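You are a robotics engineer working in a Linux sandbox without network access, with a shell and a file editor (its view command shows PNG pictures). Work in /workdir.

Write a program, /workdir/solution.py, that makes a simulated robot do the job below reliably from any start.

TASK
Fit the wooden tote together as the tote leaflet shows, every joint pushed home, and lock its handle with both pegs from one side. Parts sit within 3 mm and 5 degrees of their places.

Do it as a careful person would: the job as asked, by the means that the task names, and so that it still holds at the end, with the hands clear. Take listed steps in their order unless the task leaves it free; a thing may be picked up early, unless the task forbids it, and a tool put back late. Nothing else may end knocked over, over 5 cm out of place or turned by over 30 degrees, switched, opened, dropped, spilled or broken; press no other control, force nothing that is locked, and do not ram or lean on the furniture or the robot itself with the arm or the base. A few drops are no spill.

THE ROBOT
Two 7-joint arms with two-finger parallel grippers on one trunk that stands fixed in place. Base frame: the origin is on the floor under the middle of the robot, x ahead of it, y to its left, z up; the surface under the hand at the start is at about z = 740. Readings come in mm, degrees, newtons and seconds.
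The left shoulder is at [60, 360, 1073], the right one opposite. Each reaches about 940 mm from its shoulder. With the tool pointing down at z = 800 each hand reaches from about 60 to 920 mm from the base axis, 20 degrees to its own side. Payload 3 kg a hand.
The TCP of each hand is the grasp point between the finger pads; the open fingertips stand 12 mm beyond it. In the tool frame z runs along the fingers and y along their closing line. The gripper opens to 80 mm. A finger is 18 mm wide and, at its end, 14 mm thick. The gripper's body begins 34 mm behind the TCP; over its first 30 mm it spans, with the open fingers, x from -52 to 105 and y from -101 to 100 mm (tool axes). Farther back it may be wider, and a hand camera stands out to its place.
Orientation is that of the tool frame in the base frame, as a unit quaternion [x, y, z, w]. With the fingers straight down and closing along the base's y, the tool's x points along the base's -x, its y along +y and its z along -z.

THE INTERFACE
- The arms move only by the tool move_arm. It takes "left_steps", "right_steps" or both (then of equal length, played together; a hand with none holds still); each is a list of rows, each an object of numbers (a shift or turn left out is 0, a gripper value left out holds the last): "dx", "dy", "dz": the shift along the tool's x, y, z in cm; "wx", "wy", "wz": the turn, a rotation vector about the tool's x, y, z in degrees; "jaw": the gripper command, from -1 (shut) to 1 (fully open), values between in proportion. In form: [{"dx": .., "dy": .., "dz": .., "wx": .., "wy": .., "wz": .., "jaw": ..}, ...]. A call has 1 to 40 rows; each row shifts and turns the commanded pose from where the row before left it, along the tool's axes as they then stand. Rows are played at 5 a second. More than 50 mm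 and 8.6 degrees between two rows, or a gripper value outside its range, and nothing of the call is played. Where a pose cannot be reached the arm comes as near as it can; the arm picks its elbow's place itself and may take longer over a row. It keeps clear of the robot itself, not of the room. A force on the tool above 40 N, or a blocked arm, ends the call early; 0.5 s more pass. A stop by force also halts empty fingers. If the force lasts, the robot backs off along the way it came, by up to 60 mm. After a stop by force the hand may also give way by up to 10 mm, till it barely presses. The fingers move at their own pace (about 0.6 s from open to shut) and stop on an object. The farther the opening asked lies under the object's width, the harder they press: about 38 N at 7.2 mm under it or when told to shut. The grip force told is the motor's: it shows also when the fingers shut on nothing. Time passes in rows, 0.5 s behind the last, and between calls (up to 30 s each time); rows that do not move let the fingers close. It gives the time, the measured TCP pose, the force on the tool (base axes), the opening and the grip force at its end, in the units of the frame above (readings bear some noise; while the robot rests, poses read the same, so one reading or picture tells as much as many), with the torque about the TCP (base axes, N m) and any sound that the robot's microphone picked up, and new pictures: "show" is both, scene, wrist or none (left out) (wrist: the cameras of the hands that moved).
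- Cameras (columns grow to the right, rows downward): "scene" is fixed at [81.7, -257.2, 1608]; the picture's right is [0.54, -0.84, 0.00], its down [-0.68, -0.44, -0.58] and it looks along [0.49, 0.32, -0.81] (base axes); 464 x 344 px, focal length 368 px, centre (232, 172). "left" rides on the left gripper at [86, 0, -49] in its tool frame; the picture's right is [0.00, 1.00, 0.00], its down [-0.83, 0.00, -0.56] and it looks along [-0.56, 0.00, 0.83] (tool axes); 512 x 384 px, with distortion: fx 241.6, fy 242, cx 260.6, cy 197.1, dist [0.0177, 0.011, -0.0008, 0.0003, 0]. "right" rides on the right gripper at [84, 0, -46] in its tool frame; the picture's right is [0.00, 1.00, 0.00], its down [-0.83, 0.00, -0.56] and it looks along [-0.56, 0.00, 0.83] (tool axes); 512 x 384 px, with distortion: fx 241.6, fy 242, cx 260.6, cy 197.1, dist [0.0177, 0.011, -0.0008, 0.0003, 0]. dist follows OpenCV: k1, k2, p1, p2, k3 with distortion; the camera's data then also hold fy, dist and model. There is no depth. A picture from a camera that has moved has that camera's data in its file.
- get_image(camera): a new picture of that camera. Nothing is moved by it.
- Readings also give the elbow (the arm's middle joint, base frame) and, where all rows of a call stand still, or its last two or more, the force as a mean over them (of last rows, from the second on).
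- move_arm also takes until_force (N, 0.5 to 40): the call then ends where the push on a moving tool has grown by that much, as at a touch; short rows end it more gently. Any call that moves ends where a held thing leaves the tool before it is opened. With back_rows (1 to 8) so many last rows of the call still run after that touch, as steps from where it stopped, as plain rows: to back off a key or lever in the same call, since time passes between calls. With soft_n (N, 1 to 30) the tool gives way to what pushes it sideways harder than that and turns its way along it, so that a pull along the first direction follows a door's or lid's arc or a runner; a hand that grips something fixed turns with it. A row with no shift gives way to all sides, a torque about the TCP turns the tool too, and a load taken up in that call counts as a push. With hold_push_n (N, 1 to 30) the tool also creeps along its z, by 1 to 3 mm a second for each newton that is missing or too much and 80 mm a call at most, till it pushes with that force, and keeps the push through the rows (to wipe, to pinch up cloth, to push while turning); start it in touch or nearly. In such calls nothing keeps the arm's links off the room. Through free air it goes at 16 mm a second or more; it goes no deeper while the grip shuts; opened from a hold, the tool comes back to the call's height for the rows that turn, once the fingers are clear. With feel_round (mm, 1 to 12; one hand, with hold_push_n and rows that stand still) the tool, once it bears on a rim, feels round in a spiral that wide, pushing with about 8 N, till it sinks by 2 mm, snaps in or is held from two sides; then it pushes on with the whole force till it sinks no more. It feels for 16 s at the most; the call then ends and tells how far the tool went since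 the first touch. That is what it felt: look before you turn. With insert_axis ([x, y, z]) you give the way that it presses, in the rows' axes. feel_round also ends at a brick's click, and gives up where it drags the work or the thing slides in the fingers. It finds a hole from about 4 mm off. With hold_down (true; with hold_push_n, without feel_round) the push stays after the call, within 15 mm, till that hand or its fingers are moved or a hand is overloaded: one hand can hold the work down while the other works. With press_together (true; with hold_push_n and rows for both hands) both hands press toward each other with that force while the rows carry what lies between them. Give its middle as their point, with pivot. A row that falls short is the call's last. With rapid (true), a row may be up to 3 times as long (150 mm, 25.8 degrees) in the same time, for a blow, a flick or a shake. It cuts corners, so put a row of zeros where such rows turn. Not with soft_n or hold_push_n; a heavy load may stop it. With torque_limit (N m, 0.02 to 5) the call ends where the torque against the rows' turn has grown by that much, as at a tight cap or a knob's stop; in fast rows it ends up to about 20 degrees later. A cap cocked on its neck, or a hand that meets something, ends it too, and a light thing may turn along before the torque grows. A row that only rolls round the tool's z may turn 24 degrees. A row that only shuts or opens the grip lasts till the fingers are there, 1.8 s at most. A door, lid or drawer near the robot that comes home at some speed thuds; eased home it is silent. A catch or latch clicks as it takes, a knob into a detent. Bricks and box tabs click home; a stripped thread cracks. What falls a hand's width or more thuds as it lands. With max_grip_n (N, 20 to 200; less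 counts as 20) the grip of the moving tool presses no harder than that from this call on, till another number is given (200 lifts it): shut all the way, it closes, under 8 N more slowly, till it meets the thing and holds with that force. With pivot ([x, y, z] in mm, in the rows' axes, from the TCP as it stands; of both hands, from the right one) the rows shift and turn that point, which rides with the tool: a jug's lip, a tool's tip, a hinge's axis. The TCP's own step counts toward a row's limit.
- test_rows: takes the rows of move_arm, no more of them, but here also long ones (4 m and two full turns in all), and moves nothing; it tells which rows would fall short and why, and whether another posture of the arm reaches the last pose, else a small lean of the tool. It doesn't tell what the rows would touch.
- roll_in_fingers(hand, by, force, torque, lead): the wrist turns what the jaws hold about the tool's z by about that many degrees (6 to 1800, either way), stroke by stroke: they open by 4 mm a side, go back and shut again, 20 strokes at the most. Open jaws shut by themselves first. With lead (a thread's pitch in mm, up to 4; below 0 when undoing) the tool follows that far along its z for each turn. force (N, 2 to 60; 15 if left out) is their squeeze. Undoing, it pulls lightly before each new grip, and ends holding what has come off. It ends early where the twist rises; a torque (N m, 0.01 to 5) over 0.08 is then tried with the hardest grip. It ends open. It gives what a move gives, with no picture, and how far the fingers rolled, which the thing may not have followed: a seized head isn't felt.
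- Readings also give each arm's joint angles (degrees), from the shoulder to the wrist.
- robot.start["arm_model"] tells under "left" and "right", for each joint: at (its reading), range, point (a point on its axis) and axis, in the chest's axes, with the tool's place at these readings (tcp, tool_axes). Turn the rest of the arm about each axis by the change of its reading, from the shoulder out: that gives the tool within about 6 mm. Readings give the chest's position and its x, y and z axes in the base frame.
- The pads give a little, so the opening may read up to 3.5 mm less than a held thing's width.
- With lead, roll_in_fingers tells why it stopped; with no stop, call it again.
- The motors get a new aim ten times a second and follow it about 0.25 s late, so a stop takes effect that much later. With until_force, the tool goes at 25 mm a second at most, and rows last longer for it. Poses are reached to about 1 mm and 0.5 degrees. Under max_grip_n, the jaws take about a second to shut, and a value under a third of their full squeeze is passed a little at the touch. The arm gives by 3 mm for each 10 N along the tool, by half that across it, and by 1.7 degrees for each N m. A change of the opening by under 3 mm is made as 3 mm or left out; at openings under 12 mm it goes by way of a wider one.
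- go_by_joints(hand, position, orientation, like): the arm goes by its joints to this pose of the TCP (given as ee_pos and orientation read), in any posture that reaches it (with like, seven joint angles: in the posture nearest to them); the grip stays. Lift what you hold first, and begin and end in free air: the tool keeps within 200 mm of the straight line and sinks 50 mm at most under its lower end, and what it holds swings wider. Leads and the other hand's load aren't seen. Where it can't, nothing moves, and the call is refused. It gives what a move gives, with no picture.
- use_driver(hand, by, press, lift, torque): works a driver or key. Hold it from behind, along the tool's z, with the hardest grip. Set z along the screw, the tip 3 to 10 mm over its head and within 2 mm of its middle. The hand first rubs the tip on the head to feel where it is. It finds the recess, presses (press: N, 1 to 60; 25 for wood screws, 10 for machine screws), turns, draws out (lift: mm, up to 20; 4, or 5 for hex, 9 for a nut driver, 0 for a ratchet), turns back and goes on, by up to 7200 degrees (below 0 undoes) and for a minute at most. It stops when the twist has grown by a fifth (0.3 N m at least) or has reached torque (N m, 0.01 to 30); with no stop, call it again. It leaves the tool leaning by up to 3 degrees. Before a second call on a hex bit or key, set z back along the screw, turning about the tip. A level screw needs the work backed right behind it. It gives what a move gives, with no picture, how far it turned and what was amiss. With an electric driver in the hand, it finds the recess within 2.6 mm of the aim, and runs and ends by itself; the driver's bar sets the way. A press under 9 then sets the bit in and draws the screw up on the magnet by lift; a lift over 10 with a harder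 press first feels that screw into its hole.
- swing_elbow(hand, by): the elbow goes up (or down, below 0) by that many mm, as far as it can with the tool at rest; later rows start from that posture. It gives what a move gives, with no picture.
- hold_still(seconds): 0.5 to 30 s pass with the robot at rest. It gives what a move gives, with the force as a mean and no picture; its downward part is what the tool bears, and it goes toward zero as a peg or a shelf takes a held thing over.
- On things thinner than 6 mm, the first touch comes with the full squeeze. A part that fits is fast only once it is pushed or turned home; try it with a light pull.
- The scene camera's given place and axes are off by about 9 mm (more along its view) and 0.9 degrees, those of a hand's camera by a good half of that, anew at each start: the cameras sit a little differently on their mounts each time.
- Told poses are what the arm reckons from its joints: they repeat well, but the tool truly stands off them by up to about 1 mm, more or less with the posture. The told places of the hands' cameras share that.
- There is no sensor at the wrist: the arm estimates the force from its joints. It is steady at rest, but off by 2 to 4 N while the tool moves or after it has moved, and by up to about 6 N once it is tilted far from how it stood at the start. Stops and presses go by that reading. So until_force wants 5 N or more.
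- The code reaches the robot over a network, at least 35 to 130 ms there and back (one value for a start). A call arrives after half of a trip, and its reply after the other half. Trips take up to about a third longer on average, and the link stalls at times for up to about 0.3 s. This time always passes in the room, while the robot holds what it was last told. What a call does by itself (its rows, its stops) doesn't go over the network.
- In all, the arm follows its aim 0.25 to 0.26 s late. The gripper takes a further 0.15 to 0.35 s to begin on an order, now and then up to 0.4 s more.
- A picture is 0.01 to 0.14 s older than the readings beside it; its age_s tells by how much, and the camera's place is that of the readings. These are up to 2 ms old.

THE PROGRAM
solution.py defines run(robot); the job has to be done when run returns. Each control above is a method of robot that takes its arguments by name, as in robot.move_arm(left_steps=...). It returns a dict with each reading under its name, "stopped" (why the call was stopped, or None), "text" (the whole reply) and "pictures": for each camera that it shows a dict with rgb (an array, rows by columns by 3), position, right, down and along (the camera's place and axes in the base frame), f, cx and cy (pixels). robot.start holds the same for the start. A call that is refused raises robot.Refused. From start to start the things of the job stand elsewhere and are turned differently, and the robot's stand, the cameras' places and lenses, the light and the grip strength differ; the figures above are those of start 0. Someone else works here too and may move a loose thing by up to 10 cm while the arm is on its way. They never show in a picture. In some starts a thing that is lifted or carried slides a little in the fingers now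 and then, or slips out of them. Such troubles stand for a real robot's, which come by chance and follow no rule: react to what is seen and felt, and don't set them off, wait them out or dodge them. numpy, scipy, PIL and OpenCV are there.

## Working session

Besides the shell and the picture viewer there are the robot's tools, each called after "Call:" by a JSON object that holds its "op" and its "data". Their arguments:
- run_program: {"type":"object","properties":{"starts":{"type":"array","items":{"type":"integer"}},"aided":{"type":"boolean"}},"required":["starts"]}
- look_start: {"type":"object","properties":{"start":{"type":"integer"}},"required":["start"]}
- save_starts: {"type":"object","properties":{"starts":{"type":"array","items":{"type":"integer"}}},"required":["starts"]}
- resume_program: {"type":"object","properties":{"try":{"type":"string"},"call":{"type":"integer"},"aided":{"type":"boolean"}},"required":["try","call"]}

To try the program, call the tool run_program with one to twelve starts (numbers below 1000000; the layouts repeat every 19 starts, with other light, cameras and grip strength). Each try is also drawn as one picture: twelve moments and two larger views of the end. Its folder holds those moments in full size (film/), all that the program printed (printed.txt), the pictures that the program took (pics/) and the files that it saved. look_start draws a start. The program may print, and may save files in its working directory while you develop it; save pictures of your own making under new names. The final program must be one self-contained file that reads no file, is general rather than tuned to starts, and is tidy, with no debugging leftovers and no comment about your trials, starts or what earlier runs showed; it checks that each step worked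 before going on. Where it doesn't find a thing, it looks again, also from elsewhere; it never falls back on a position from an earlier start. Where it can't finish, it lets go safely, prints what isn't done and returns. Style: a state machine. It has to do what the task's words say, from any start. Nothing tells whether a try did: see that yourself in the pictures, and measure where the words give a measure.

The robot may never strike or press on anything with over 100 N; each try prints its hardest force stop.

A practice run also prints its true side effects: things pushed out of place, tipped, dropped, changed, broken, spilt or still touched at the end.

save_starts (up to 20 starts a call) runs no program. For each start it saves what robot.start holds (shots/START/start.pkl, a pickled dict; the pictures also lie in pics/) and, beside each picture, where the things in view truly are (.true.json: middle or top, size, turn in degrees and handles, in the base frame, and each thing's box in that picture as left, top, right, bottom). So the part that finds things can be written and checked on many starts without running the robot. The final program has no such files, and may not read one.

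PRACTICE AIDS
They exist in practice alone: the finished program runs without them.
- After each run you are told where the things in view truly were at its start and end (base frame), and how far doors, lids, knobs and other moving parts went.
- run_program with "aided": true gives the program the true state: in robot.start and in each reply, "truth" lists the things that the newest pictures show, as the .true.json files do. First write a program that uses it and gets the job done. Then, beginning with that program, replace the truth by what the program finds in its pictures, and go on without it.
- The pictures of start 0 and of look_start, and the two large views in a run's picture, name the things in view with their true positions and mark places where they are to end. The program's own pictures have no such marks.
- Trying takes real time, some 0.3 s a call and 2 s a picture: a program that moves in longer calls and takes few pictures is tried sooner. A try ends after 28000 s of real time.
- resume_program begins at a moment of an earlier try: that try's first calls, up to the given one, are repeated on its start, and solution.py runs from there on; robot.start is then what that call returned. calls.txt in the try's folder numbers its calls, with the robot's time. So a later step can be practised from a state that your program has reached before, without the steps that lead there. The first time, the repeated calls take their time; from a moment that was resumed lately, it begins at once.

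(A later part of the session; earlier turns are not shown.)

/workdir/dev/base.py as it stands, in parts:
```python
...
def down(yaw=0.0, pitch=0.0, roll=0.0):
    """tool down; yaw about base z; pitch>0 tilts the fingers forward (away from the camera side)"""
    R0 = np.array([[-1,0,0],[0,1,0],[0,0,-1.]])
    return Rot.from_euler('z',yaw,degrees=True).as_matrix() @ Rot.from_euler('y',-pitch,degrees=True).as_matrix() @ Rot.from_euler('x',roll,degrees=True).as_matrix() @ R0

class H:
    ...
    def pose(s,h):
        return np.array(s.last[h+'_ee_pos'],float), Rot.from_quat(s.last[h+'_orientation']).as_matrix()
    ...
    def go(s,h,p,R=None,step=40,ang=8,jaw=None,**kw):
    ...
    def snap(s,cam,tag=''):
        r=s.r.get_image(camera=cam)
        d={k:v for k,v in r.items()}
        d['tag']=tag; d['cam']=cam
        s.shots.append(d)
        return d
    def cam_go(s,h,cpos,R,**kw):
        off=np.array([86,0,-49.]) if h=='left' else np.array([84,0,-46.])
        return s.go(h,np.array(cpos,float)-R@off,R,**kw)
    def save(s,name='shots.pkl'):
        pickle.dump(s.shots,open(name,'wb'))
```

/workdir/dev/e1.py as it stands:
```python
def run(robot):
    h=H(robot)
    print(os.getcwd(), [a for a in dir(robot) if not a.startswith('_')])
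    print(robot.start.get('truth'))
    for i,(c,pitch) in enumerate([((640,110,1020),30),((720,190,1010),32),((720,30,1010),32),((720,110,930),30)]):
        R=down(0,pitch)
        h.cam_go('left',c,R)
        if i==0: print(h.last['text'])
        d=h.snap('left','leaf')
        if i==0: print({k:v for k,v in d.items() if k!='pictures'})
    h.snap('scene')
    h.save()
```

Call:
{"op": "run_program", "data": {"starts": [6], "aided": true}}

```text
start 6: the program ran to its end; ended at 6 s after 9 calls; force stops 0; side effects: none; picture: runs/003_start6/film.png
truly, at the start (base frame, mm): tote floor middle [584.0, 42.0, 749.0], turned 123.0 degrees; tote end middle [582.0, 455.0, 819.0], turned 0.0 degrees; tote side middle [668.0, -197.0, 788.0], turned -86.0 degrees; tote divider middle [582.0, 351.0, 788.0], turned 0.0 degrees; locking peg middle [498.0, -183.0, 760.0], turned 103.0 degrees; tote end middle [582.0, 403.0, 819.0], turned 0.0 degrees; tote side middle [720.0, -194.0, 788.0], turned -86.0 degrees; tote divider middle [583.0, 301.0, 788.0], turned 0.0 degrees; locking peg middle [510.0, -231.0, 760.0], turned 103.0 degrees; tote lid middle [779.0, 177.0, 756.0], turned 2.0 degrees; tote handle middle [790.0, -91.0, 755.0], turned -91.0 degrees; long board stand middle [582.0, 378.0, 758.0], turned -90.0 degrees; peg rest middle [507.0, -207.0, 750.0], turned -77.0 degrees; tote leaflet middle [941.0, 110.0, 873.0], turned -90.0 degrees; wing nut middle [559.0, -430.0, 752.0], turned 110.0 degrees; wing nut middle [559.0, -505.0, 752.0], turned 110.0 degrees
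truly, at the end (base frame, mm): tote floor middle [584.0, 42.0, 749.0], turned 123.0 degrees; tote end middle [582.0, 455.0, 819.0], turned 0.0 degrees; tote side middle [668.0, -197.0, 788.0], turned -86.0 degrees; tote divider middle [582.0, 351.0, 788.0], turned 0.0 degrees; locking peg middle [498.0, -183.0, 760.0], turned 103.0 degrees; tote end middle [582.0, 403.0, 819.0], turned 0.0 degrees; tote side middle [720.0, -194.0, 788.0], turned -86.0 degrees; tote divider middle [583.0, 301.0, 788.0], turned 0.0 degrees; locking peg middle [510.0, -231.0, 760.0], turned 103.0 degrees; tote lid middle [779.0, 177.0, 756.0], turned 2.0 degrees; tote handle middle [790.0, -91.0, 755.0], turned -91.0 degrees; tote leaflet middle [941.0, 110.0, 873.0], turned -90.0 degrees; peg rest middle [507.0, -207.0, 750.0], turned -77.0 degrees; wing nut middle [559.0, -430.0, 752.0], turned 110.0 degrees; short board stand middle [694.0, -196.0, 758.0], turned 4.0 degrees; wing nut middle [559.0, -505.0, 752.0], turned 110.0 degrees
40.0, 18.0, 152.0], 'yaw': 0.0, 'tilt': 0, 'foot_top_z': [743.0, 895.0]}, {'name': 'tote side', 'centre': [668.0, -197.0, 788.0], 'size': [260.0, 12.0, 56.0], 'yaw': -86.0, 'tilt': 0, 'foot_top_z': [760.0, 816.0]}, {'name': 'tote divider', 'centre': [582.0, 351.0, 788.0], 'size': [140.0, 12.0, 56.0], 'yaw': 0.0, 'tilt': 0, 'foot_top_z': [760.0, 816.0]}, {'name': 'locking peg', 'centre': [498.0, -183.0, 760.0], 'size': [18.0, 18.0, 80.0], 'yaw': 103.0, 'tilt': 90, 'foot_top_z': [750.0, 770.0]}, {'name': 'tote end', 'centre': [582.0, 403.0, 819.0], 'size': [140.0, 18.0, 152.0], 'yaw': 0.0, 'tilt': 0, 'foot_top_z': [743.0, 895.0]}, {'name': 'tote side', 'centre': [720.0, -194.0, 788.0], 'size': [260.0, 12.0, 56.0], 'yaw': -86.0, 'tilt': 0, 'foot_top_z':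 [760.0, 816.0]}, {'name': 'tote divider', 'centre': [583.0, 301.0, 788.0], 'size': [140.0, 12.0, 56.0], 'yaw': 0.0, 'tilt': 0, 'foot_top_z': [760.0, 816.0]}, {'name': 'locking peg', 'centre': [510.0, -231.0, 760.0], 'size': [18.0, 18.0, 80.0], 'yaw': 103.0, 'tilt': 90, 'foot_top_z': [750.0, 770.0]}, {'name': 'tote lid', 'centre': [779.0, 177.0, 756.0], 'size': [88.0, 112.0, 33.0], 'yaw': 2.0, 'tilt': 0, 'foot_top_z': [740.0, 773.0]}, {'name': 'tote handle', 'centre': [790.0, -91.0, 755.0], 'size': [260.0, 26.0, 30.0], 'yaw': -91.0, 'tilt': 0, 'foot_top_z': [740.0, 770.0]}, {'name': 'tote leaflet', 'centre': [941.0, 110.0, 873.0], 'size': [420.0, 193.0, 265.0], 'yaw': -90.0, 'tilt': 0, 'foot_top_z': [740.0, 1005.0]}, {'name': 'peg rest', 'centre': [507.0, -207.0, 750.0], 'size': [80.0, 50.0, 21.0], 'yaw': -77.0, 'tilt': 0, 'foot_top_z': [740.0, 761.0]}, {'name': 'wing nut', 'centre': [559.0, -430.0, 752.0], 'size': [40.0, 24.0, 24.0], 'yaw': 110.0, 'tilt': 0, 'foot_top_z': [740.0, 764.0]}, {'name': 'wing nut', 'centre': [559.0, -505.0, 752.0], 'size': [40.0, 24.0, 24.0], 'yaw': 110.0, 'tilt': 0, 'foot_top_z': [740.0, 764.0]}, {'name': 'round spacer', 'centre': [632.0, -435.0, 750.0], 'size': [36.0, 36.0, 20.0], 'yaw': 90.0, 'tilt': 0, 'foot_top_z': [740.0, 760.0]}], 'tag': 'leaf', 'cam': 'left'}
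go left [ 818.9  190.  1014. ] err [ 0.  -0.4  0.4] [ 0.06  0.09 -0.22] None [-0.5, 2.6, 0.1] [12.0, 31.3, 0.9, 93.6, -17.1, 24.8, 26.0] 2.9
go left [ 818.9   30.  1014. ] err [ 0.7  1.7 -0.4] [ 0.14 -0.16  0.76] None [0.3, 0.9, 0.3] [26.5, 41.9, -2.4, 75.0, -21.0, 35.5, 40.0] 4.4
go left [819.  110.  930.6] err [ 0.5 -1.3  0.9] [ 0.12 -0.13 -0.44] None [-1.4, -0.1, -0.2] [19.8, 42.7, -1.6, 85.9, -20.2, 24.0, 34.9] 5.7
```

```bash
cd /workdir; ls -R runs/003_start6; cut -c1-400 runs/003_start6/printed.txt; cat runs/003_start6/calls.txt | cut -c1-200
cat > dev/mont.py <<'E'
import sys, pickle, cv2, numpy as np
def grid(l,n):
    h=max(i.shape[0] for i in l); w=max(i.shape[1] for i in l)
    l=[cv2.copyMakeBorder(i,0,h-i.shape[0],0,w-i.shape[1],0) for i in l]
    while len(l)%n: l.append(l[0]*0)
    return np.vstack([np.hstack(l[i:i+n]) for i in range(0,len(l),n)])
if __name__=='__main__':
    S=pickle.load(open(sys.argv[1],'rb'))
    n=int(sys.argv[2]); sc=float(sys.argv[3]); idx=eval(sys.argv[4]) if len(sys.argv)>4 else range(len(S))
    ims=[]
    for i in idx:
        d=S[i]
        im=cv2.resize(d['pictures'][d['cam']]['rgb'][:,:,::-1],None,fx=sc,fy=sc,interpolation=cv2.INTER_CUBIC)
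        cv2.putText(im,f"{i} {d['tag']}",(5,20),0,0.6,(0,0,255),2); ims.append(im)
    cv2.imwrite('tmp/m.png',grid(ims,n))
E
python3 dev/mont.py runs/003_start6/shots.pkl 2 2 "range(4)"
```

```text
runs/003_start6:
calls.txt
film
film.png
pics
printed.txt
shots.pkl
solution.py

runs/003_start6/film:
00_0s.png
01_0s.png
02_6s.png
03_6s.png
04_6s.png
05_6s.png
06_6s.png
07_6s.png
08_6s.png
09_6s.png
10_6s.png
11_6s.png

runs/003_start6/pics:
000_left.json
000_left.png
000_right.json
000_right.png
000_scene.json
000_scene.png
002_left.json
002_left.png
004_left.json
004_left.png
006_left.json
006_left.png
009_left.json
009_left.png
010_scene.json
010_scene.png
/workdir/runs/003_start6 ['Refused', 'start']
[{'name': 'tote floor', 'centre': [584.0, 42.0, 749.0], 'size': [260.0, 140.0, 18.0], 'yaw': 123.0, 'tilt': 0, 'foot_top_z': [740.0, 758.0]}, {'name': 'tote end', 'centre': [582.0, 455.0, 819.0], 'size': [140.0, 18.0, 152.0], 'yaw': 0.0, 'tilt': 0, 'foot_top_z': [743.0, 895.0]}, {'name': 'tote side', 'centre': [668.0, -197.0, 788.0], 'size': [260.0, 12.0, 56.0], 'yaw': -86.0, 'tilt': 0, 'foot_top_
go left [ 739.   110.  1020.6] err [ 0.3 -0.3  0.1] [-0.22  0.09 -0.06] None [-1.1, 3.1, -2.5] [21.5, 22.5, -0.9, 105.0, -22.6, 26.0, 38.9] 1.6
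time_s: 1.6
left_ee_pos: [739.3, 109.7, 1020.7]
left_orientation: [0.0, 0.966, -0.002, 0.258]
left_force: [-1.1, 3.1, -2.5]
left_ft_torque: [-0.39, 0.02, -0.17]
left_finger_gap: 80.0
left_gripper_force: 0.1
left_joint angles: [21.5, 22.5, -0.9, 105.0, -22.6, 26.0, 38.9]
left_elbow: [244.0, 289.1, 1333.9]
right_ee_pos: [423.2, -312.5, 1050.7]
right_orientation: [-0.001, 1.0, 0.001, 0.0]
right_force: [-0.2, 2.5, -0.8]
right_ft_torque: [-0.24, 0.12, -0.02]
right_finger_gap: 80.0
right_gripper_force: 0.0
right_joint angles: [2.2, -31.3, 5.0, 152.3, 3.1, 58.9, 4.7]
right_elbow: [-33.9, -356.1, 1385.9]
left joints allow a turn about the tool's z of: [270.0, -130.0]
chest position: [0.1, 0.0, 1073.0]
chest axes: [[1.0, -0.0001, 0.0], [0.0001, 1.0, 0.0], [0.0, 0.0, 1.0]]
{'stopped': None, 'text': 'taken', 'taken': '', 'truth': [{'name': 'tote floor', 'centre': [584.0, 42.0, 749.0], 'size': [260.0, 140.0, 18.0], 'yaw': 123.0, 'tilt': 0, 'foot_top_z': [740.0, 758.0]}, {'name': 'tote end', 'centre': [582.0, 455.0, 819.0], 'size': [140.0, 18.0, 152.0], 'yaw': 0.0, 'tilt': 0, 'foot_top_z': [743.0, 895.0]}, {'name': 'tote side', 'centre': [668.0, -197.0, 788.0], 'size':
go left [ 818.9  190.  1014. ] err [ 0.  -0.4  0.4] [ 0.06  0.09 -0.22] None [-0.5, 2.6, 0.1] [12.0, 31.3, 0.9, 93.6, -17.1, 24.8, 26.0] 2.9
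go left [ 818.9   30.  1014. ] err [ 0.7  1.7 -0.4] [ 0.14 -0.16  0.76] None [0.3, 0.9, 0.3] [26.5, 41.9, -2.4, 75.0, -21.0, 35.5, 40.0] 4.4
go left [819.  110.  930.6] err [ 0.5 -1.3  0.9] [ 0.12 -0.13 -0.44] None [-1.4, -0.1, -0.2] [19.8, 42.7, -1.6, 85.9, -20.2, 24.0, 34.9] 5.7
1 1.6 s move_arm
2 1.7 s get_image
3 2.9 s move_arm
4 3.0 s get_image
5 4.4 s move_arm
6 4.5 s get_image
7 5.7 s move_arm
8 5.8 s get_image
9 5.9 s get_image
```

View /workdir/tmp/m.png

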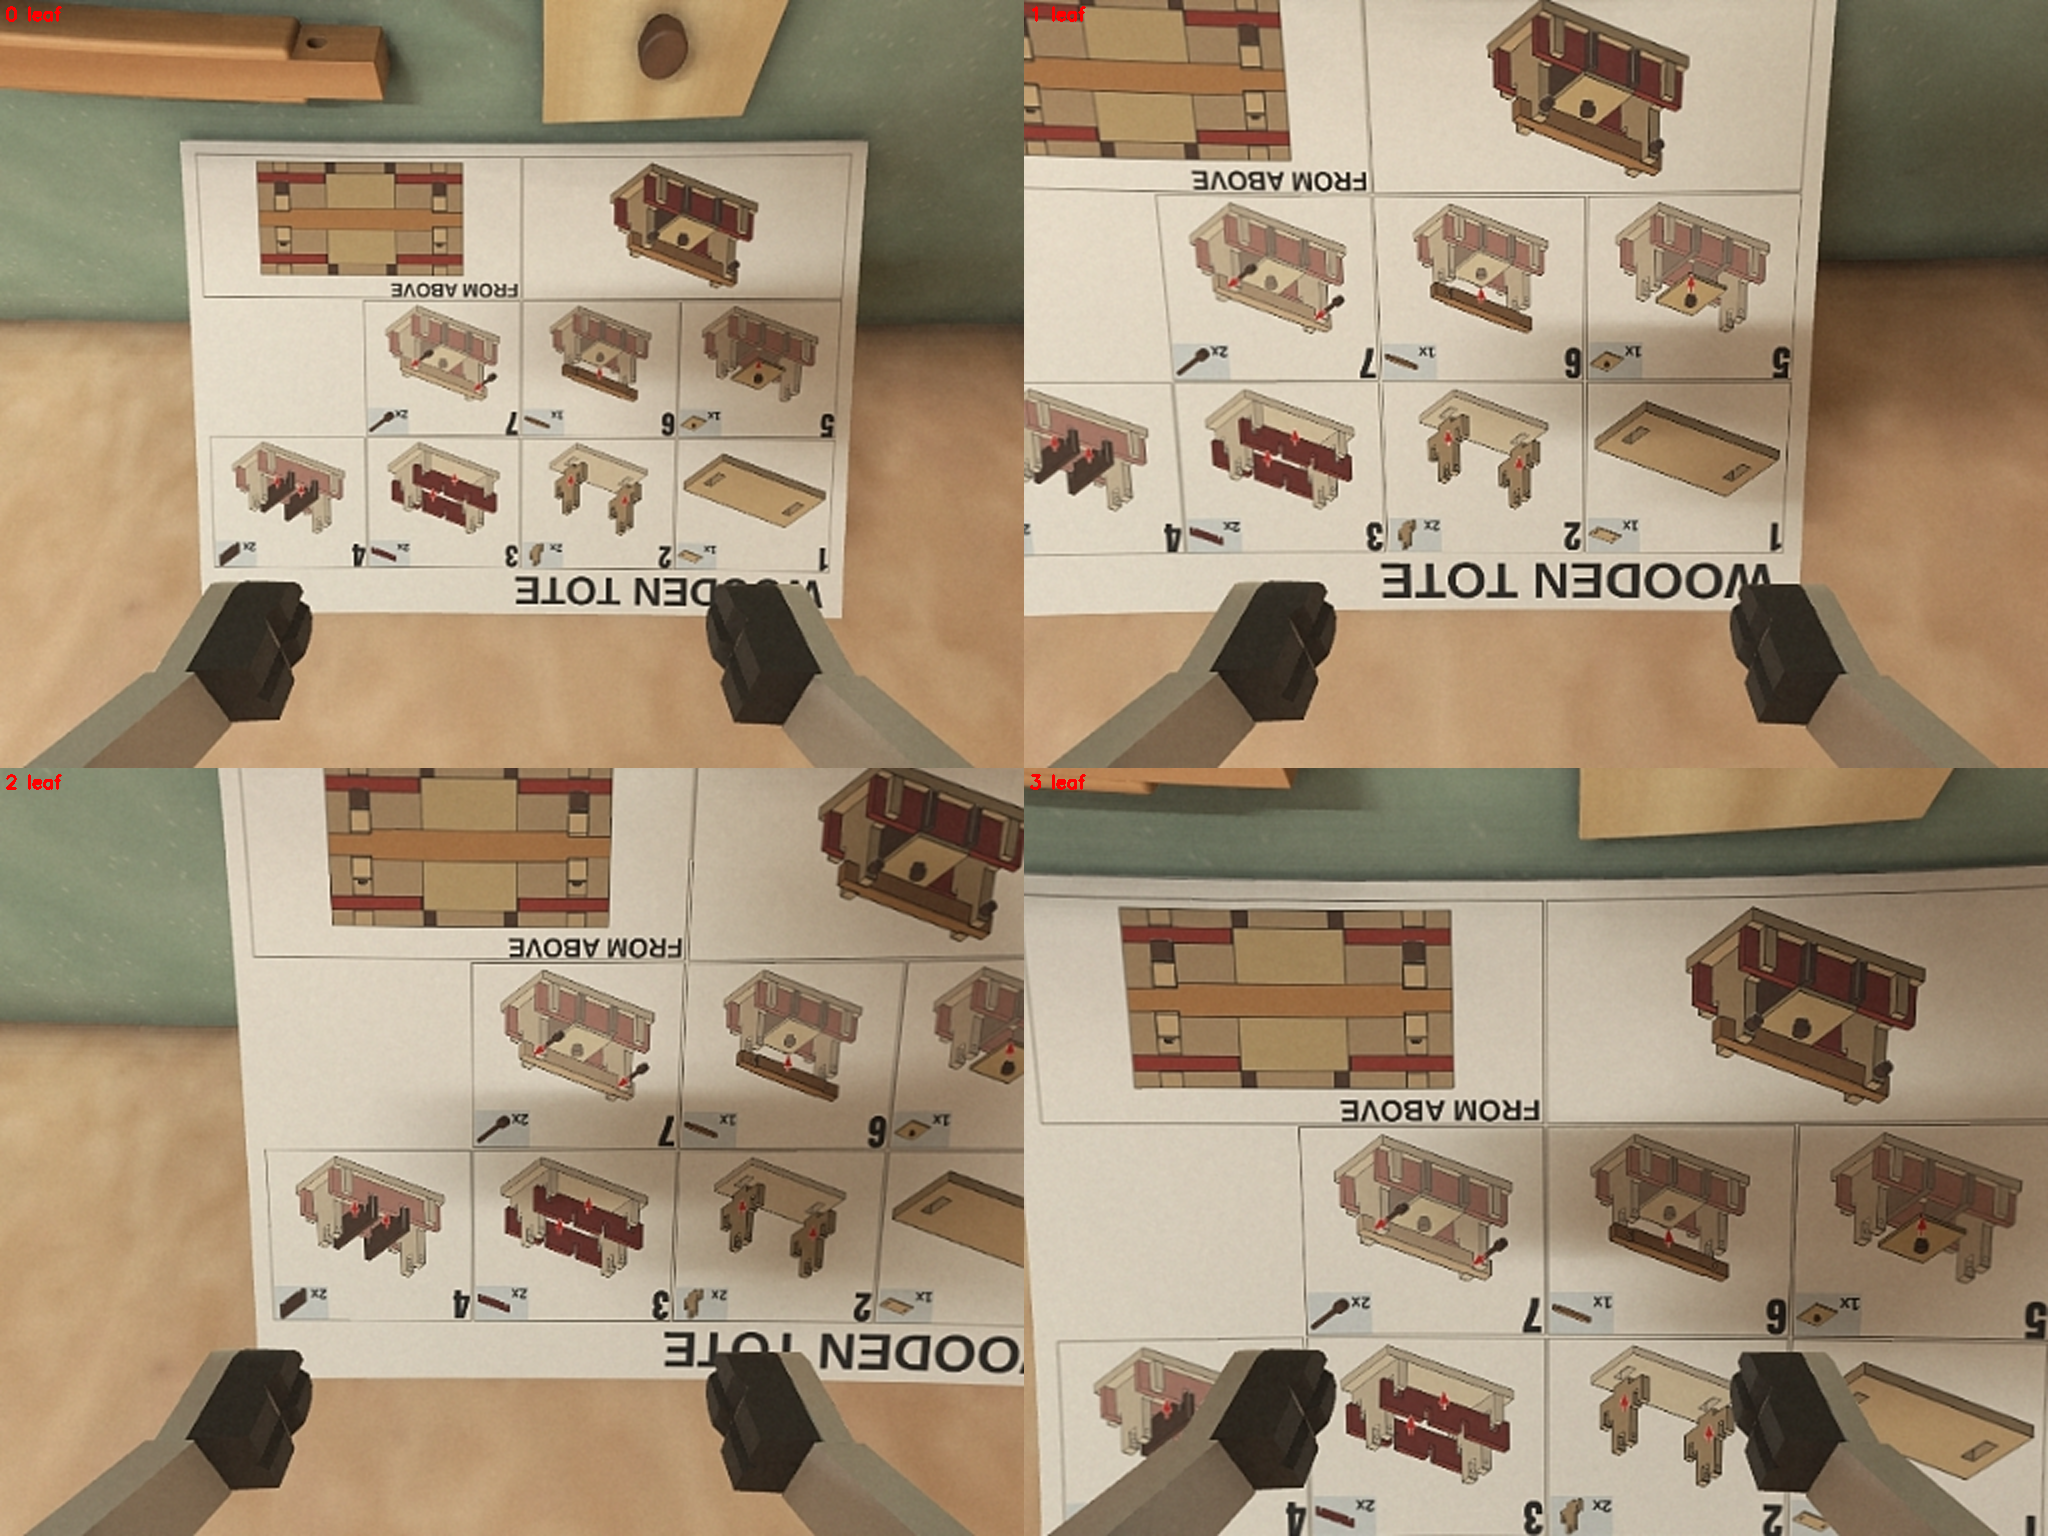

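```bash
cd /workdir; python3 -c "
import pickle,cv2,numpy as np
S=pickle.load(open('runs/003_start6/shots.pkl','rb'))
im=S[3]['pictures']['left']['rgb'][:,:,::-1][::-1,::-1]
cv2.imwrite('tmp/m.png',cv2.resize(im[20:330],None,fx=4,fy=4,interpolation=cv2.INTER_LANCZOS4))
"
```

```text
(no output)
```

View /workdir/tmp/m.png

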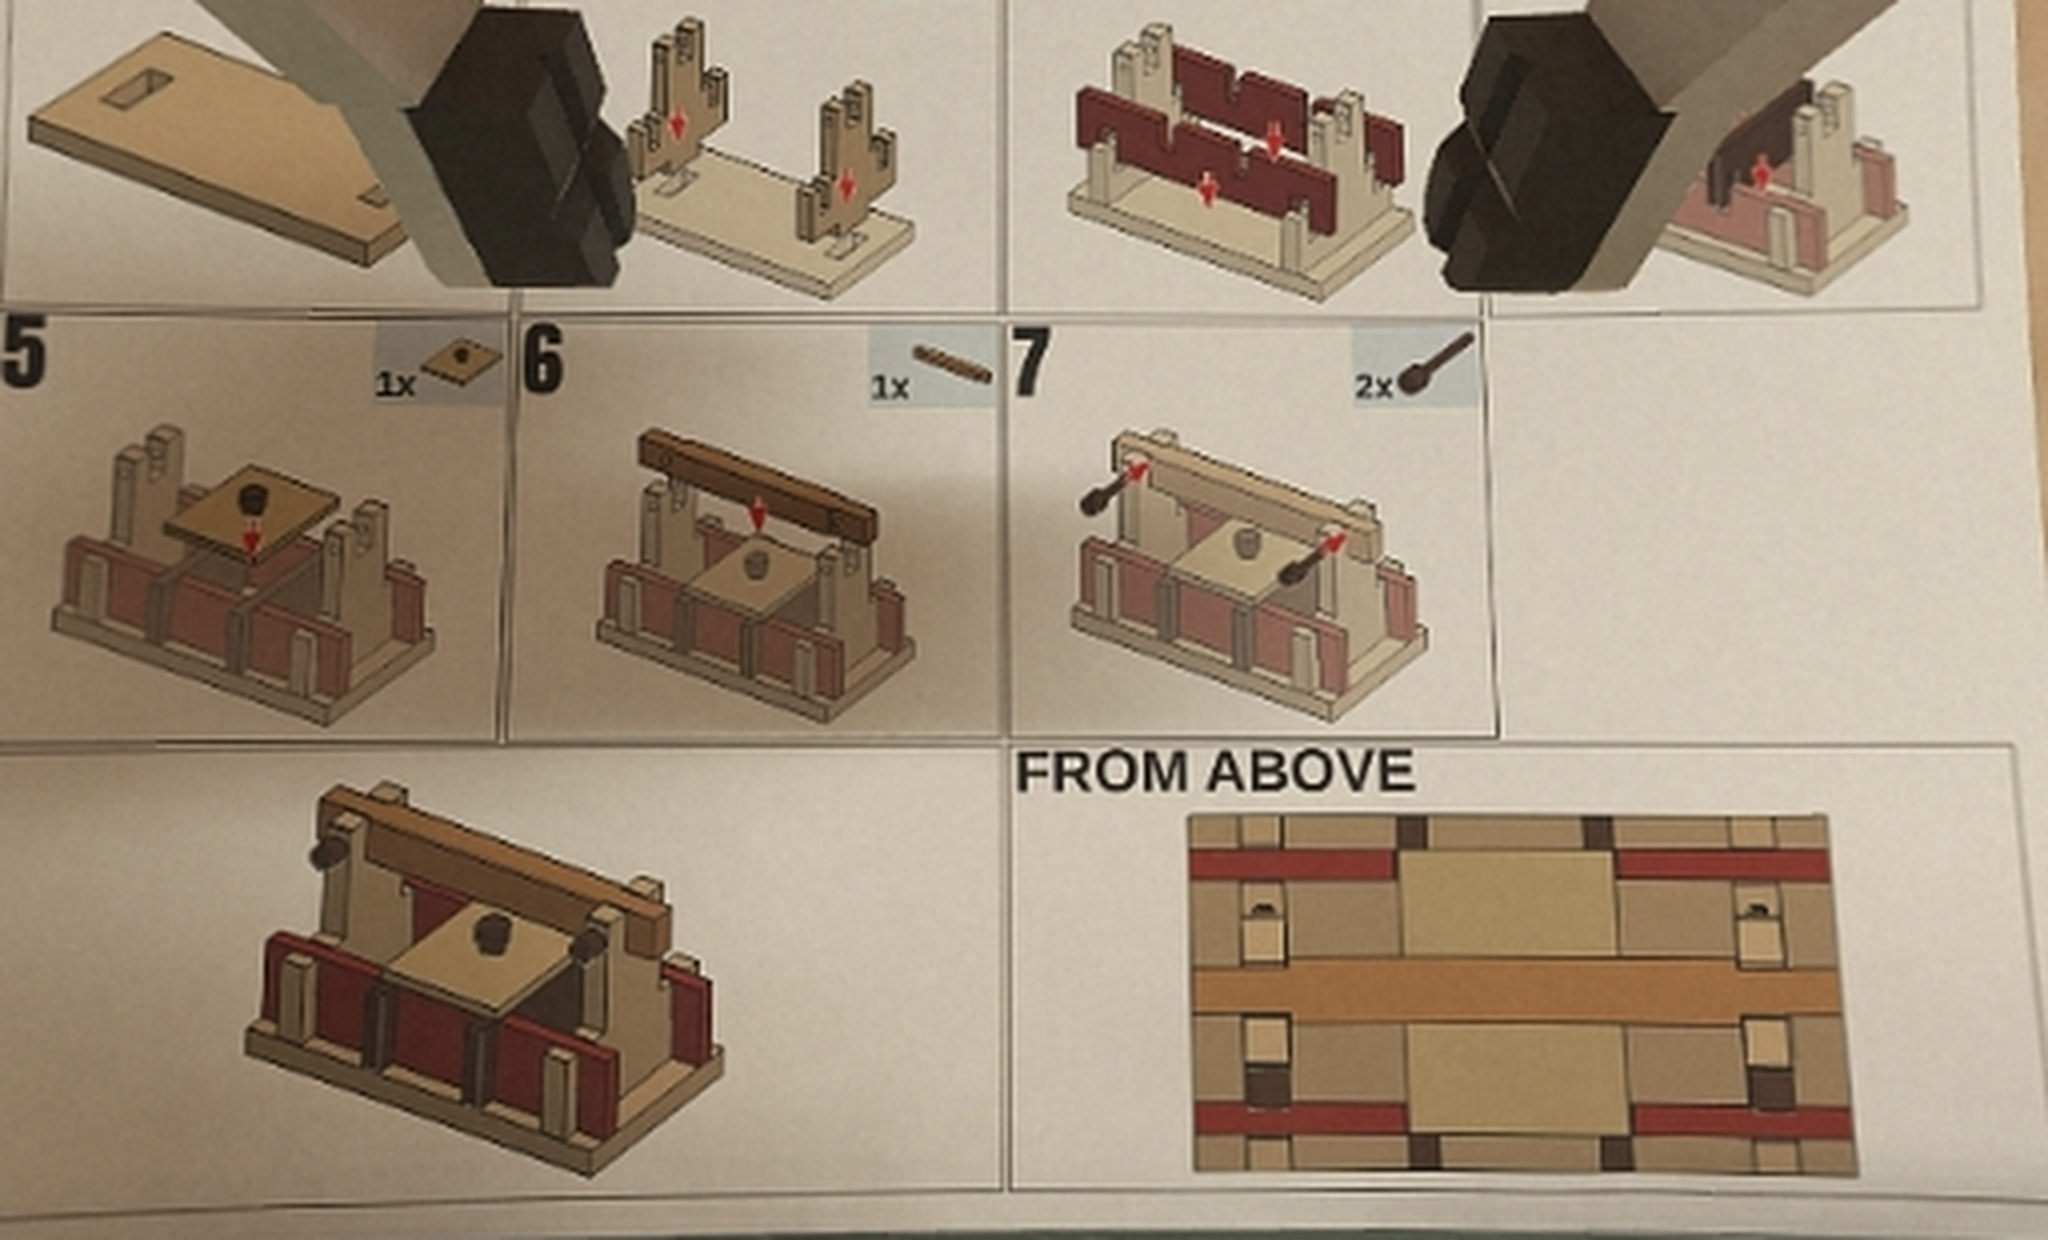

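View /workdir/runs/003_start6/film.png

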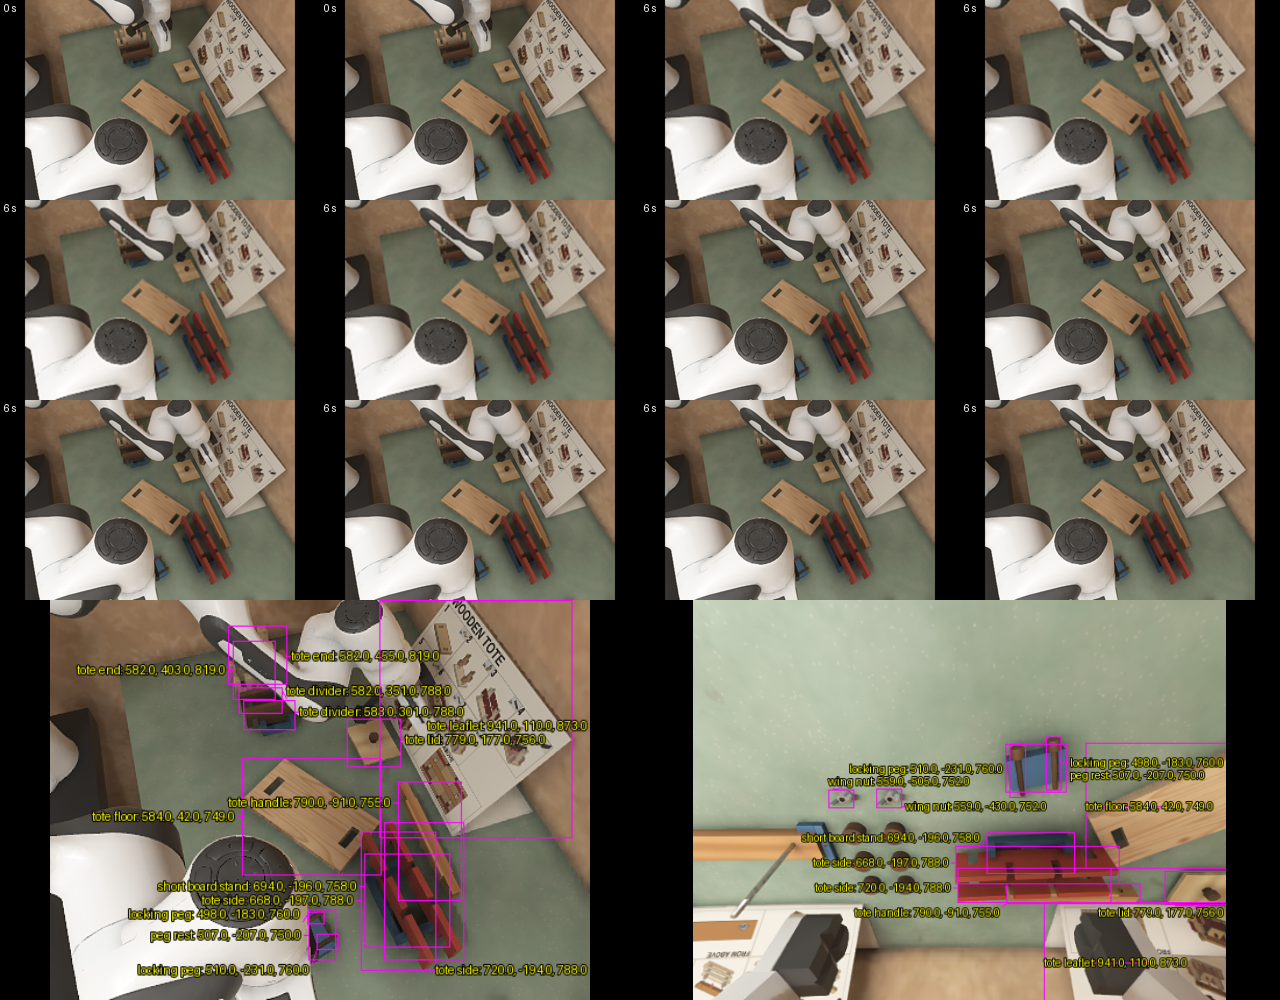

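```bash
cd /workdir; cat >> dev/base.py <<'E'

def look_pose(h, target, dist, yaw, elev):
    """camera looks at target from dist, heading yaw, elev degrees below the horizon"""
    pitch = (90-elev)-34.26
    R = down(yaw,pitch)
    along = R@np.array([-0.5629,0,0.8265])
    return np.array(target,float)-along*dist, R
def look(H_,h,target,dist,yaw,elev,tag):
    c,R=look_pose(h,target,dist,yaw,elev)
    H_.cam_go(h,c,R)
    H_.last=H_.r.hold_still(seconds=0.5)
    d=H_.snap(h,tag)
    d['tcp']=H_.pose(h)
    return d
E
cat > dev/e2.py <<'E'
def run(robot):
    h=H(robot)
    print(robot.hold_still(seconds=0.5)['text'])
    h.go('right',(450,-400,1100),down(0))
    F=(584,42,758)
    look(h,'left',F,260,0,85,'floor')
    look(h,'left',F,260,-60,70,'floor')
    look(h,'left',F,260,30,56,'floor')
    m=np.array(F)+100*np.array([np.cos(np.radians(123)),np.sin(np.radians(123)),0])
    look(h,'left',m,150,33,70,'mortise')
    look(h,'left',m,150,-57,70,'mortise')
    h.go('left',(600,150,1050),down(0))
    look(h,'left',(779,177,760),190,0,50,'lid')
    look(h,'left',(779,177,760),190,0,25,'lid')
    h.go('left',(600,150,1050),down(0))
    look(h,'left',(582,301,800),230,90,30,'div')
    h.go('left',(600,150,1050),down(60))
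    look(h,'left',(582,403,860),200,90,35,'end')
    look(h,'left',(582,403,860),220,45,45,'end')
    look(h,'left',(582,403,860),220,0,45,'end')
    look(h,'left',(582,403,860),220,0,80,'end')
    look(h,'left',(582,455,840),260,-60,45,'end')
    h.go('left',(500,450,1100),down(0))
    look(h,'right',(668,-197,790),240,0,45,'side')
    look(h,'right',(668,-197,790),240,0,85,'side')
    look(h,'right',(668,-197,790),240,60,50,'side')
    h.go('right',(500,-200,1000),down(0))
    look(h,'right',(504,-207,760),150,0,56,'peg')
    look(h,'right',(504,-207,760),150,13,85,'peg')
    look(h,'right',(504,-207,760),170,90,45,'peg')
    h.go('right',(600,-150,1000),down(0))
    look(h,'right',(790,-91,755),220,0,60,'handle')
    look(h,'right',(790,0,755),160,0,45,'handle')
    h.save()
E
cat dev/base.py dev/e2.py > solution.py
```

```text
(no output)
```

Call:
{"op": "run_program", "data": {"starts": [6]}}

```text
start 6: the program ran to its end; ended at 88 s after 71 calls; force stops 1, the hardest at 51 N; side effects: none; picture: runs/004_start6/film.png
truly, at the start (base frame, mm): tote floor middle [584.0, 42.0, 749.0], turned 123.0 degrees; tote end middle [582.0, 455.0, 819.0], turned 0.0 degrees; tote side middle [668.0, -197.0, 788.0], turned -86.0 degrees; tote divider middle [582.0, 351.0, 788.0], turned 0.0 degrees; locking peg middle [498.0, -183.0, 760.0], turned 103.0 degrees; tote end middle [582.0, 403.0, 819.0], turned 0.0 degrees; tote side middle [720.0, -194.0, 788.0], turned -86.0 degrees; tote divider middle [583.0, 301.0, 788.0], turned 0.0 degrees; locking peg middle [510.0, -231.0, 760.0], turned 103.0 degrees; tote lid middle [779.0, 177.0, 756.0], turned 2.0 degrees; tote handle middle [790.0, -91.0, 755.0], turned -91.0 degrees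; long board stand middle [582.0, 378.0, 758.0], turned -90.0 degrees; peg rest middle [507.0, -207.0, 750.0], turned -77.0 degrees; tote leaflet middle [941.0, 110.0, 873.0], turned -90.0 degrees; wing nut middle [559.0, -430.0, 752.0], turned 110.0 degrees; wing nut middle [559.0, -505.0, 752.0], turned 110.0 degrees
truly, at the end (base frame, mm): tote floor middle [584.0, 42.0, 749.0], turned 123.0 degrees; tote end middle [582.0, 455.0, 819.0], turned 0.0 degrees; tote side middle [668.0, -197.0, 788.0], turned -86.0 degrees; tote divider middle [582.0, 351.0, 788.0], turned 0.0 degrees; locking peg middle [498.0, -183.0, 760.0], turned 103.0 degrees; tote end middle [582.0, 403.0, 819.0], turned 0.0 degrees; tote side middle [720.0, -194.0, 788.0], turned -86.0 degrees; tote divider middle [583.0, 301.0, 788.0], turned 0.0 degrees; locking peg middle [510.0, -231.0, 760.0], turned 103.0 degrees; tote lid middle [779.0, 177.0, 756.0], turned 2.0 degrees; tote handle middle [790.0, -91.0, 755.0], turned -91.0 degrees; tote leaflet middle [941.0, 110.0, 873.0], turned -90.0 degrees; short board stand middle [694.0, -196.0, 758.0], turned 4.0 degrees; peg rest middle [507.0, -207.0, 750.0], turned -77.0 degrees; long board stand middle [582.0, 378.0, 758.0], turned -90.0 degrees
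  0.8 -0.6] [-0.2  -0.14 -0.11] None [-2.2, -1.3, 1.8] [57.1, 9.1, -50.1, 129.5, -17.9, 48.4, 109.5] 37.6
go left [538.2 359.2 983.5] err [0.1 0.1 0.2] [-0.08  0.04 -0.37] None [0.5, 0.7, 1.3] [53.6, -12.2, -52.3, 142.9, -27.3, 40.2, 66.3] 40.6
go left [520.1 403.  983.5] err [-0.8 -2.  -3.7] [ 1.09  0.41 -0.59] stopped in row 6 (left hand): the arm was blocked (forearm on something outside); the commanded pose is now the measured one [-0.3, 0.5, -2.4] [55.1, -22.2, -62.2, 147.6, -33.1, 36.9, 18.0] 45.3
go left [602.1 403.  996.6] err [-0.1  1.5  0.1] [-0.22 -0.02  0.05] None [0.0, -0.4, 1.2] [46.6, 31.3, -59.8, 102.0, 20.8, 87.0, -20.8] 49.0
go left [536.9 533.1 991.7] err [ 10.4 -28.7   1.1] [5.6  3.85 8.76] stopped in row 9 (left hand): the force on the tool passed its limit at 51 N (the readings are from after the stop); the commanded pose is now the measured one [-0.7, -3.9, 1.1] [46.9, -3.6, -64.0, 133.3, 0.5, 46.8, -68.7] 52.8
go left [ 500  450 1100] err [0.3 0.7 0. ] [-0.69 -0.11 -0.34] None [-0.7, 1.0, 0.4] [29.9, -23.4, -37.9, 133.4, -14.7, 66.1, 0.0] 56.8
go right [ 589.4 -197.   930.2] err [-0.   0.3  0. ] [-0.09  0.19 -0.24] None [0.1, 1.3, -1.5] [6.5, 9.3, 10.6, 133.0, -10.4, 28.3, 25.9] 59.2
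go right [ 697.9 -197.   947.9] err [0.6 0.1 1.1] [ 0.06 -0.41  0.22] None [-0.4, 2.1, 0.0] [5.7, 48.3, 11.0, 61.9, -1.0, 98.4, 15.1] 62.1
go right [ 635.  -254.2  936.5] err [-1.   0.2  0.3] [0.02 0.18 0.12] None [0.0, 0.4, -0.6] [-11.2, 15.5, 21.3, 121.9, -1.5, 40.2, -49.8] 65.9
go right [ 500 -200 1000] err [ 0.4  0.1 -0.9] [-0.11 -0.23  0.11] None [0.4, -0.7, 1.4] [-3.7, -8.9, 23.5, 139.4, 4.4, 48.6, 16.6] 69.3
go right [ 503.9 -207.   838. ] err [-0.8 -0.3  0.3] [0.23 0.08 0.23] None [-0.1, 2.3, -1.2] [-2.8, 13.7, 20.2, 143.1, -10.7, 24.7, 26.3] 71.1
go right [ 540.8 -198.5  828.2] err [-0.3  0.4  0.5] [ 0.28  0.16 -0.02] None [-0.8, 1.2, 0.1] [-3.8, 32.7, 22.9, 111.6, -9.7, 67.9, 12.0] 73.7
go right [ 504.  -236.1  850.7] err [ 0.7 -0.3  0.5] [-0.11  0.08  0.01] None [1.5, 1.2, -0.7] [-36.0, 14.5, 47.3, 146.5, -0.5, 21.8, -79.4] 77.9
go right [ 600 -150 1000] err [ 0.5 -0.2 -0.6] [-0.34  0.   -0.23] None [0.3, -0.6, -1.8] [-11.6, 11.8, 34.3, 116.8, -8.5, 53.8, 27.3] 82.1
go right [760.4 -91.  893.4] err [-0.7  1.8  1.3] [0.58 0.21 0.09] None [-0.2, 1.6, -0.2] [4.1, 54.3, 26.8, 65.4, -20.8, 69.0, 29.7] 84.1
go right [768.    0.  838.6] err [ 0.1 -0.8 -0.1] [-0.33  0.19 -0.15] None [-0.5, -0.2, -0.5] [14.5, 59.3, 20.5, 66.1, -29.5, 50.0, 42.0] 86.5
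```

```bash
cd /workdir; cut -c1-260 runs/004_start6/printed.txt | head -42; python3 dev/mont.py runs/004_start6/shots.pkl 4 1 "range(13)"
```

```text
time_s: 1.1
left_ee_pos: [636.5, 183.0, 985.7]
left_orientation: [0.0, 1.0, 0.0, 0.0]
left_force: [0.0, -0.1, 0.0]
left_mean force: [0.01, 0.0, -0.01]
left_ft_torque: [0.01, 0.01, 0.01]
left_finger_gap: 80.0
left_gripper_force: 0.0
left_joint angles: [11.8, 14.6, 5.6, 112.5, -1.8, 53.0, 18.3]
left_elbow: [214.0, 319.9, 1358.0]
right_ee_pos: [423.2, -312.4, 1050.7]
right_orientation: [-0.001, 1.0, 0.001, 0.0]
right_force: [-0.1, 0.0, 0.0]
right_mean force: [0.0, 0.0, -0.01]
right_ft_torque: [0.0, -0.01, -0.01]
right_finger_gap: 80.0
right_gripper_force: 0.1
right_joint angles: [2.2, -31.3, 5.0, 152.3, 3.1, 58.9, 4.8]
right_elbow: [-33.9, -356.1, 1385.9]
chest position: [0.1, 0.0, 1073.0]
chest axes: [[1.0, 0.0, 0.0], [0.0, 1.0, 0.0], [0.0, 0.0, 1.0]]
go right [ 450 -400 1100] err [-0.4 -0.5  0.4] [0.34 0.   0.23] None [-0.6, 0.7, -0.6] [-2.9, -28.8, -2.8, 143.1, -1.2, 65.8, -5.0] 2.3
go left [612.4  42.  932.2] err [-0.2 -0.2  0.9] [ 0.28 -0.08  0.16] None [0.9, -2.8, 3.6] [18.2, 41.5, 11.0, 76.5, 5.9, 88.6, 26.8] 3.7
go left [575.2  57.3 933.6] err [ 0.   0.2 -0.1] [-0.16  0.05 -0.35] None [-0.5, -0.7, 1.4] [17.0, 25.0, 17.0, 104.2, -14.7, 65.3, -19.3] 7.2
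go left [532.4  12.2 924.2] err [0.3 0.9 0.5] [-0.13  0.3   0.13] None [0.4, 0.7, -0.1] [28.2, 17.4, 8.2, 118.6, -2.8, 44.4, 68.1] 11.3
go left [546.3 136.8 830.3] err [-0.4  0.3  0.3] [-0.13 -0.29 -0.08] None [-0.5, 0.6, 1.6] [13.3, 24.2, 8.9, 124.1, 12.4, 40.6, 44.6] 14.2
go left [540.4 109.1 830.3] err [ 0.4 -0.7 -0.5] [0.15 0.28 0.22] None [-0.6, 2.1, 0.8] [13.9, 27.8, 15.5, 117.9, -18.1, 49.8, -14.7] 18.6
go left [ 600  150 1050] err [-0.4  0.6 -0.7] [-0.11 -0.11  0.23] None [-0.5, 0.3, 0.9] [10.4, 6.4, 11.2, 113.8, -1.4, 59.7, 22.4] 22.0
go left [747.3 177.  865.4] err [-0.  -0.2 -0.1] [ 0.23  0.01 -0.1 ] None [0.4, 1.6, 0.0] [9.7, 40.0, 6.4, 92.8, -8.6, 42.2, 20.5] 23.9
go left [705.8 177.  842.1] err [0.1 0.4 1.3] [-0.13 -0.   -0.39] None [0.3, 1.7, -0.9] [29.6, 35.6, -16.8, 117.7, -24.2, -1.8, 42.4] 26.5
go left [ 600  150 1050] err [-0.4  0.3 -0.2] [-0.11 -0.34  0.23] None [-0.8, 2.2, 2.2] [15.7, 6.3, 5.8, 114.0, -0.8, 59.5, 22.0] 29.6
go left [582.  200.6 908.2] err [-0.3  0.1  0.6] [-0.24  0.1   0.27] None [0.4, 2.6, 0.3] [65.9, 24.4, -44.7, 120.5, -8.2, 52.2, 118.3] 32.8
go left [ 600  150 1050] err [ 0.4 -0.3 -0.2] [ 0.04  0.16 -0.25] None [0.1, 0.1, -0.4] [57.4, 8.3, -37.6, 113.3, 5.7, 60.4, 76.9] 35.6
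go left [582.  337.  959.4] err [-0.2  0.8 -0.6] [-0.2  -0.14 -0.11] None [-2.2, -1.3, 1.8] [57.1, 9.1, -50.1, 129.5, -17.9, 48.4, 109.5] 37.6
go left [538.2 359.2 983.5] err [0.1 0.1 0.2] [-0.08  0.04 -0.37] None [0.5, 0.7, 1.3] [53.6, -12.2, -52.3, 142.9, -27.3, 40.2, 66.3] 40.6
go left [520.1 403.  983.5] err [-0.8 -2.  -3.7] [ 1.09  0.41 -0.59] stopped in row 6 (left hand): the arm was blocked (forearm on something outside); the commanded pose is now the measured one [-0.3, 0.5, -2.4] [55.1, -22.2, -62.2, 147.6, -33.1, 36.9, 18.0] 4
go left [602.1 403.  996.6] err [-0.1  1.5  0.1] [-0.22 -0.02  0.05] None [0.0, -0.4, 1.2] [46.6, 31.3, -59.8, 102.0, 20.8, 87.0, -20.8] 49.0
go left [536.9 533.1 991.7] err [ 10.4 -28.7   1.1] [5.6  3.85 8.76] stopped in row 9 (left hand): the force on the tool passed its limit at 51 N (the readings are from after the stop); the commanded pose is now the measured one [-0.7, -3.9, 1.1] [46.9, -3.6, 
go left [ 500  450 1100] err [0.3 0.7 0. ] [-0.69 -0.11 -0.34] None [-0.7, 1.0, 0.4] [29.9, -23.4, -37.9, 133.4, -14.7, 66.1, 0.0] 56.8
go right [ 589.4 -197.   930.2] err [-0.   0.3  0. ] [-0.09  0.19 -0.24] None [0.1, 1.3, -1.5] [6.5, 9.3, 10.6, 133.0, -10.4, 28.3, 25.9] 59.2
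go right [ 697.9 -197.   947.9] err [0.6 0.1 1.1] [ 0.06 -0.41  0.22] None [-0.4, 2.1, 0.0] [5.7, 48.3, 11.0, 61.9, -1.0, 98.4, 15.1] 62.1
go right [ 635.  -254.2  936.5] err [-1.   0.2  0.3] [0.02 0.18 0.12] None [0.0, 0.4, -0.6] [-11.2, 15.5, 21.3, 121.9, -1.5, 40.2, -49.8] 65.9
```

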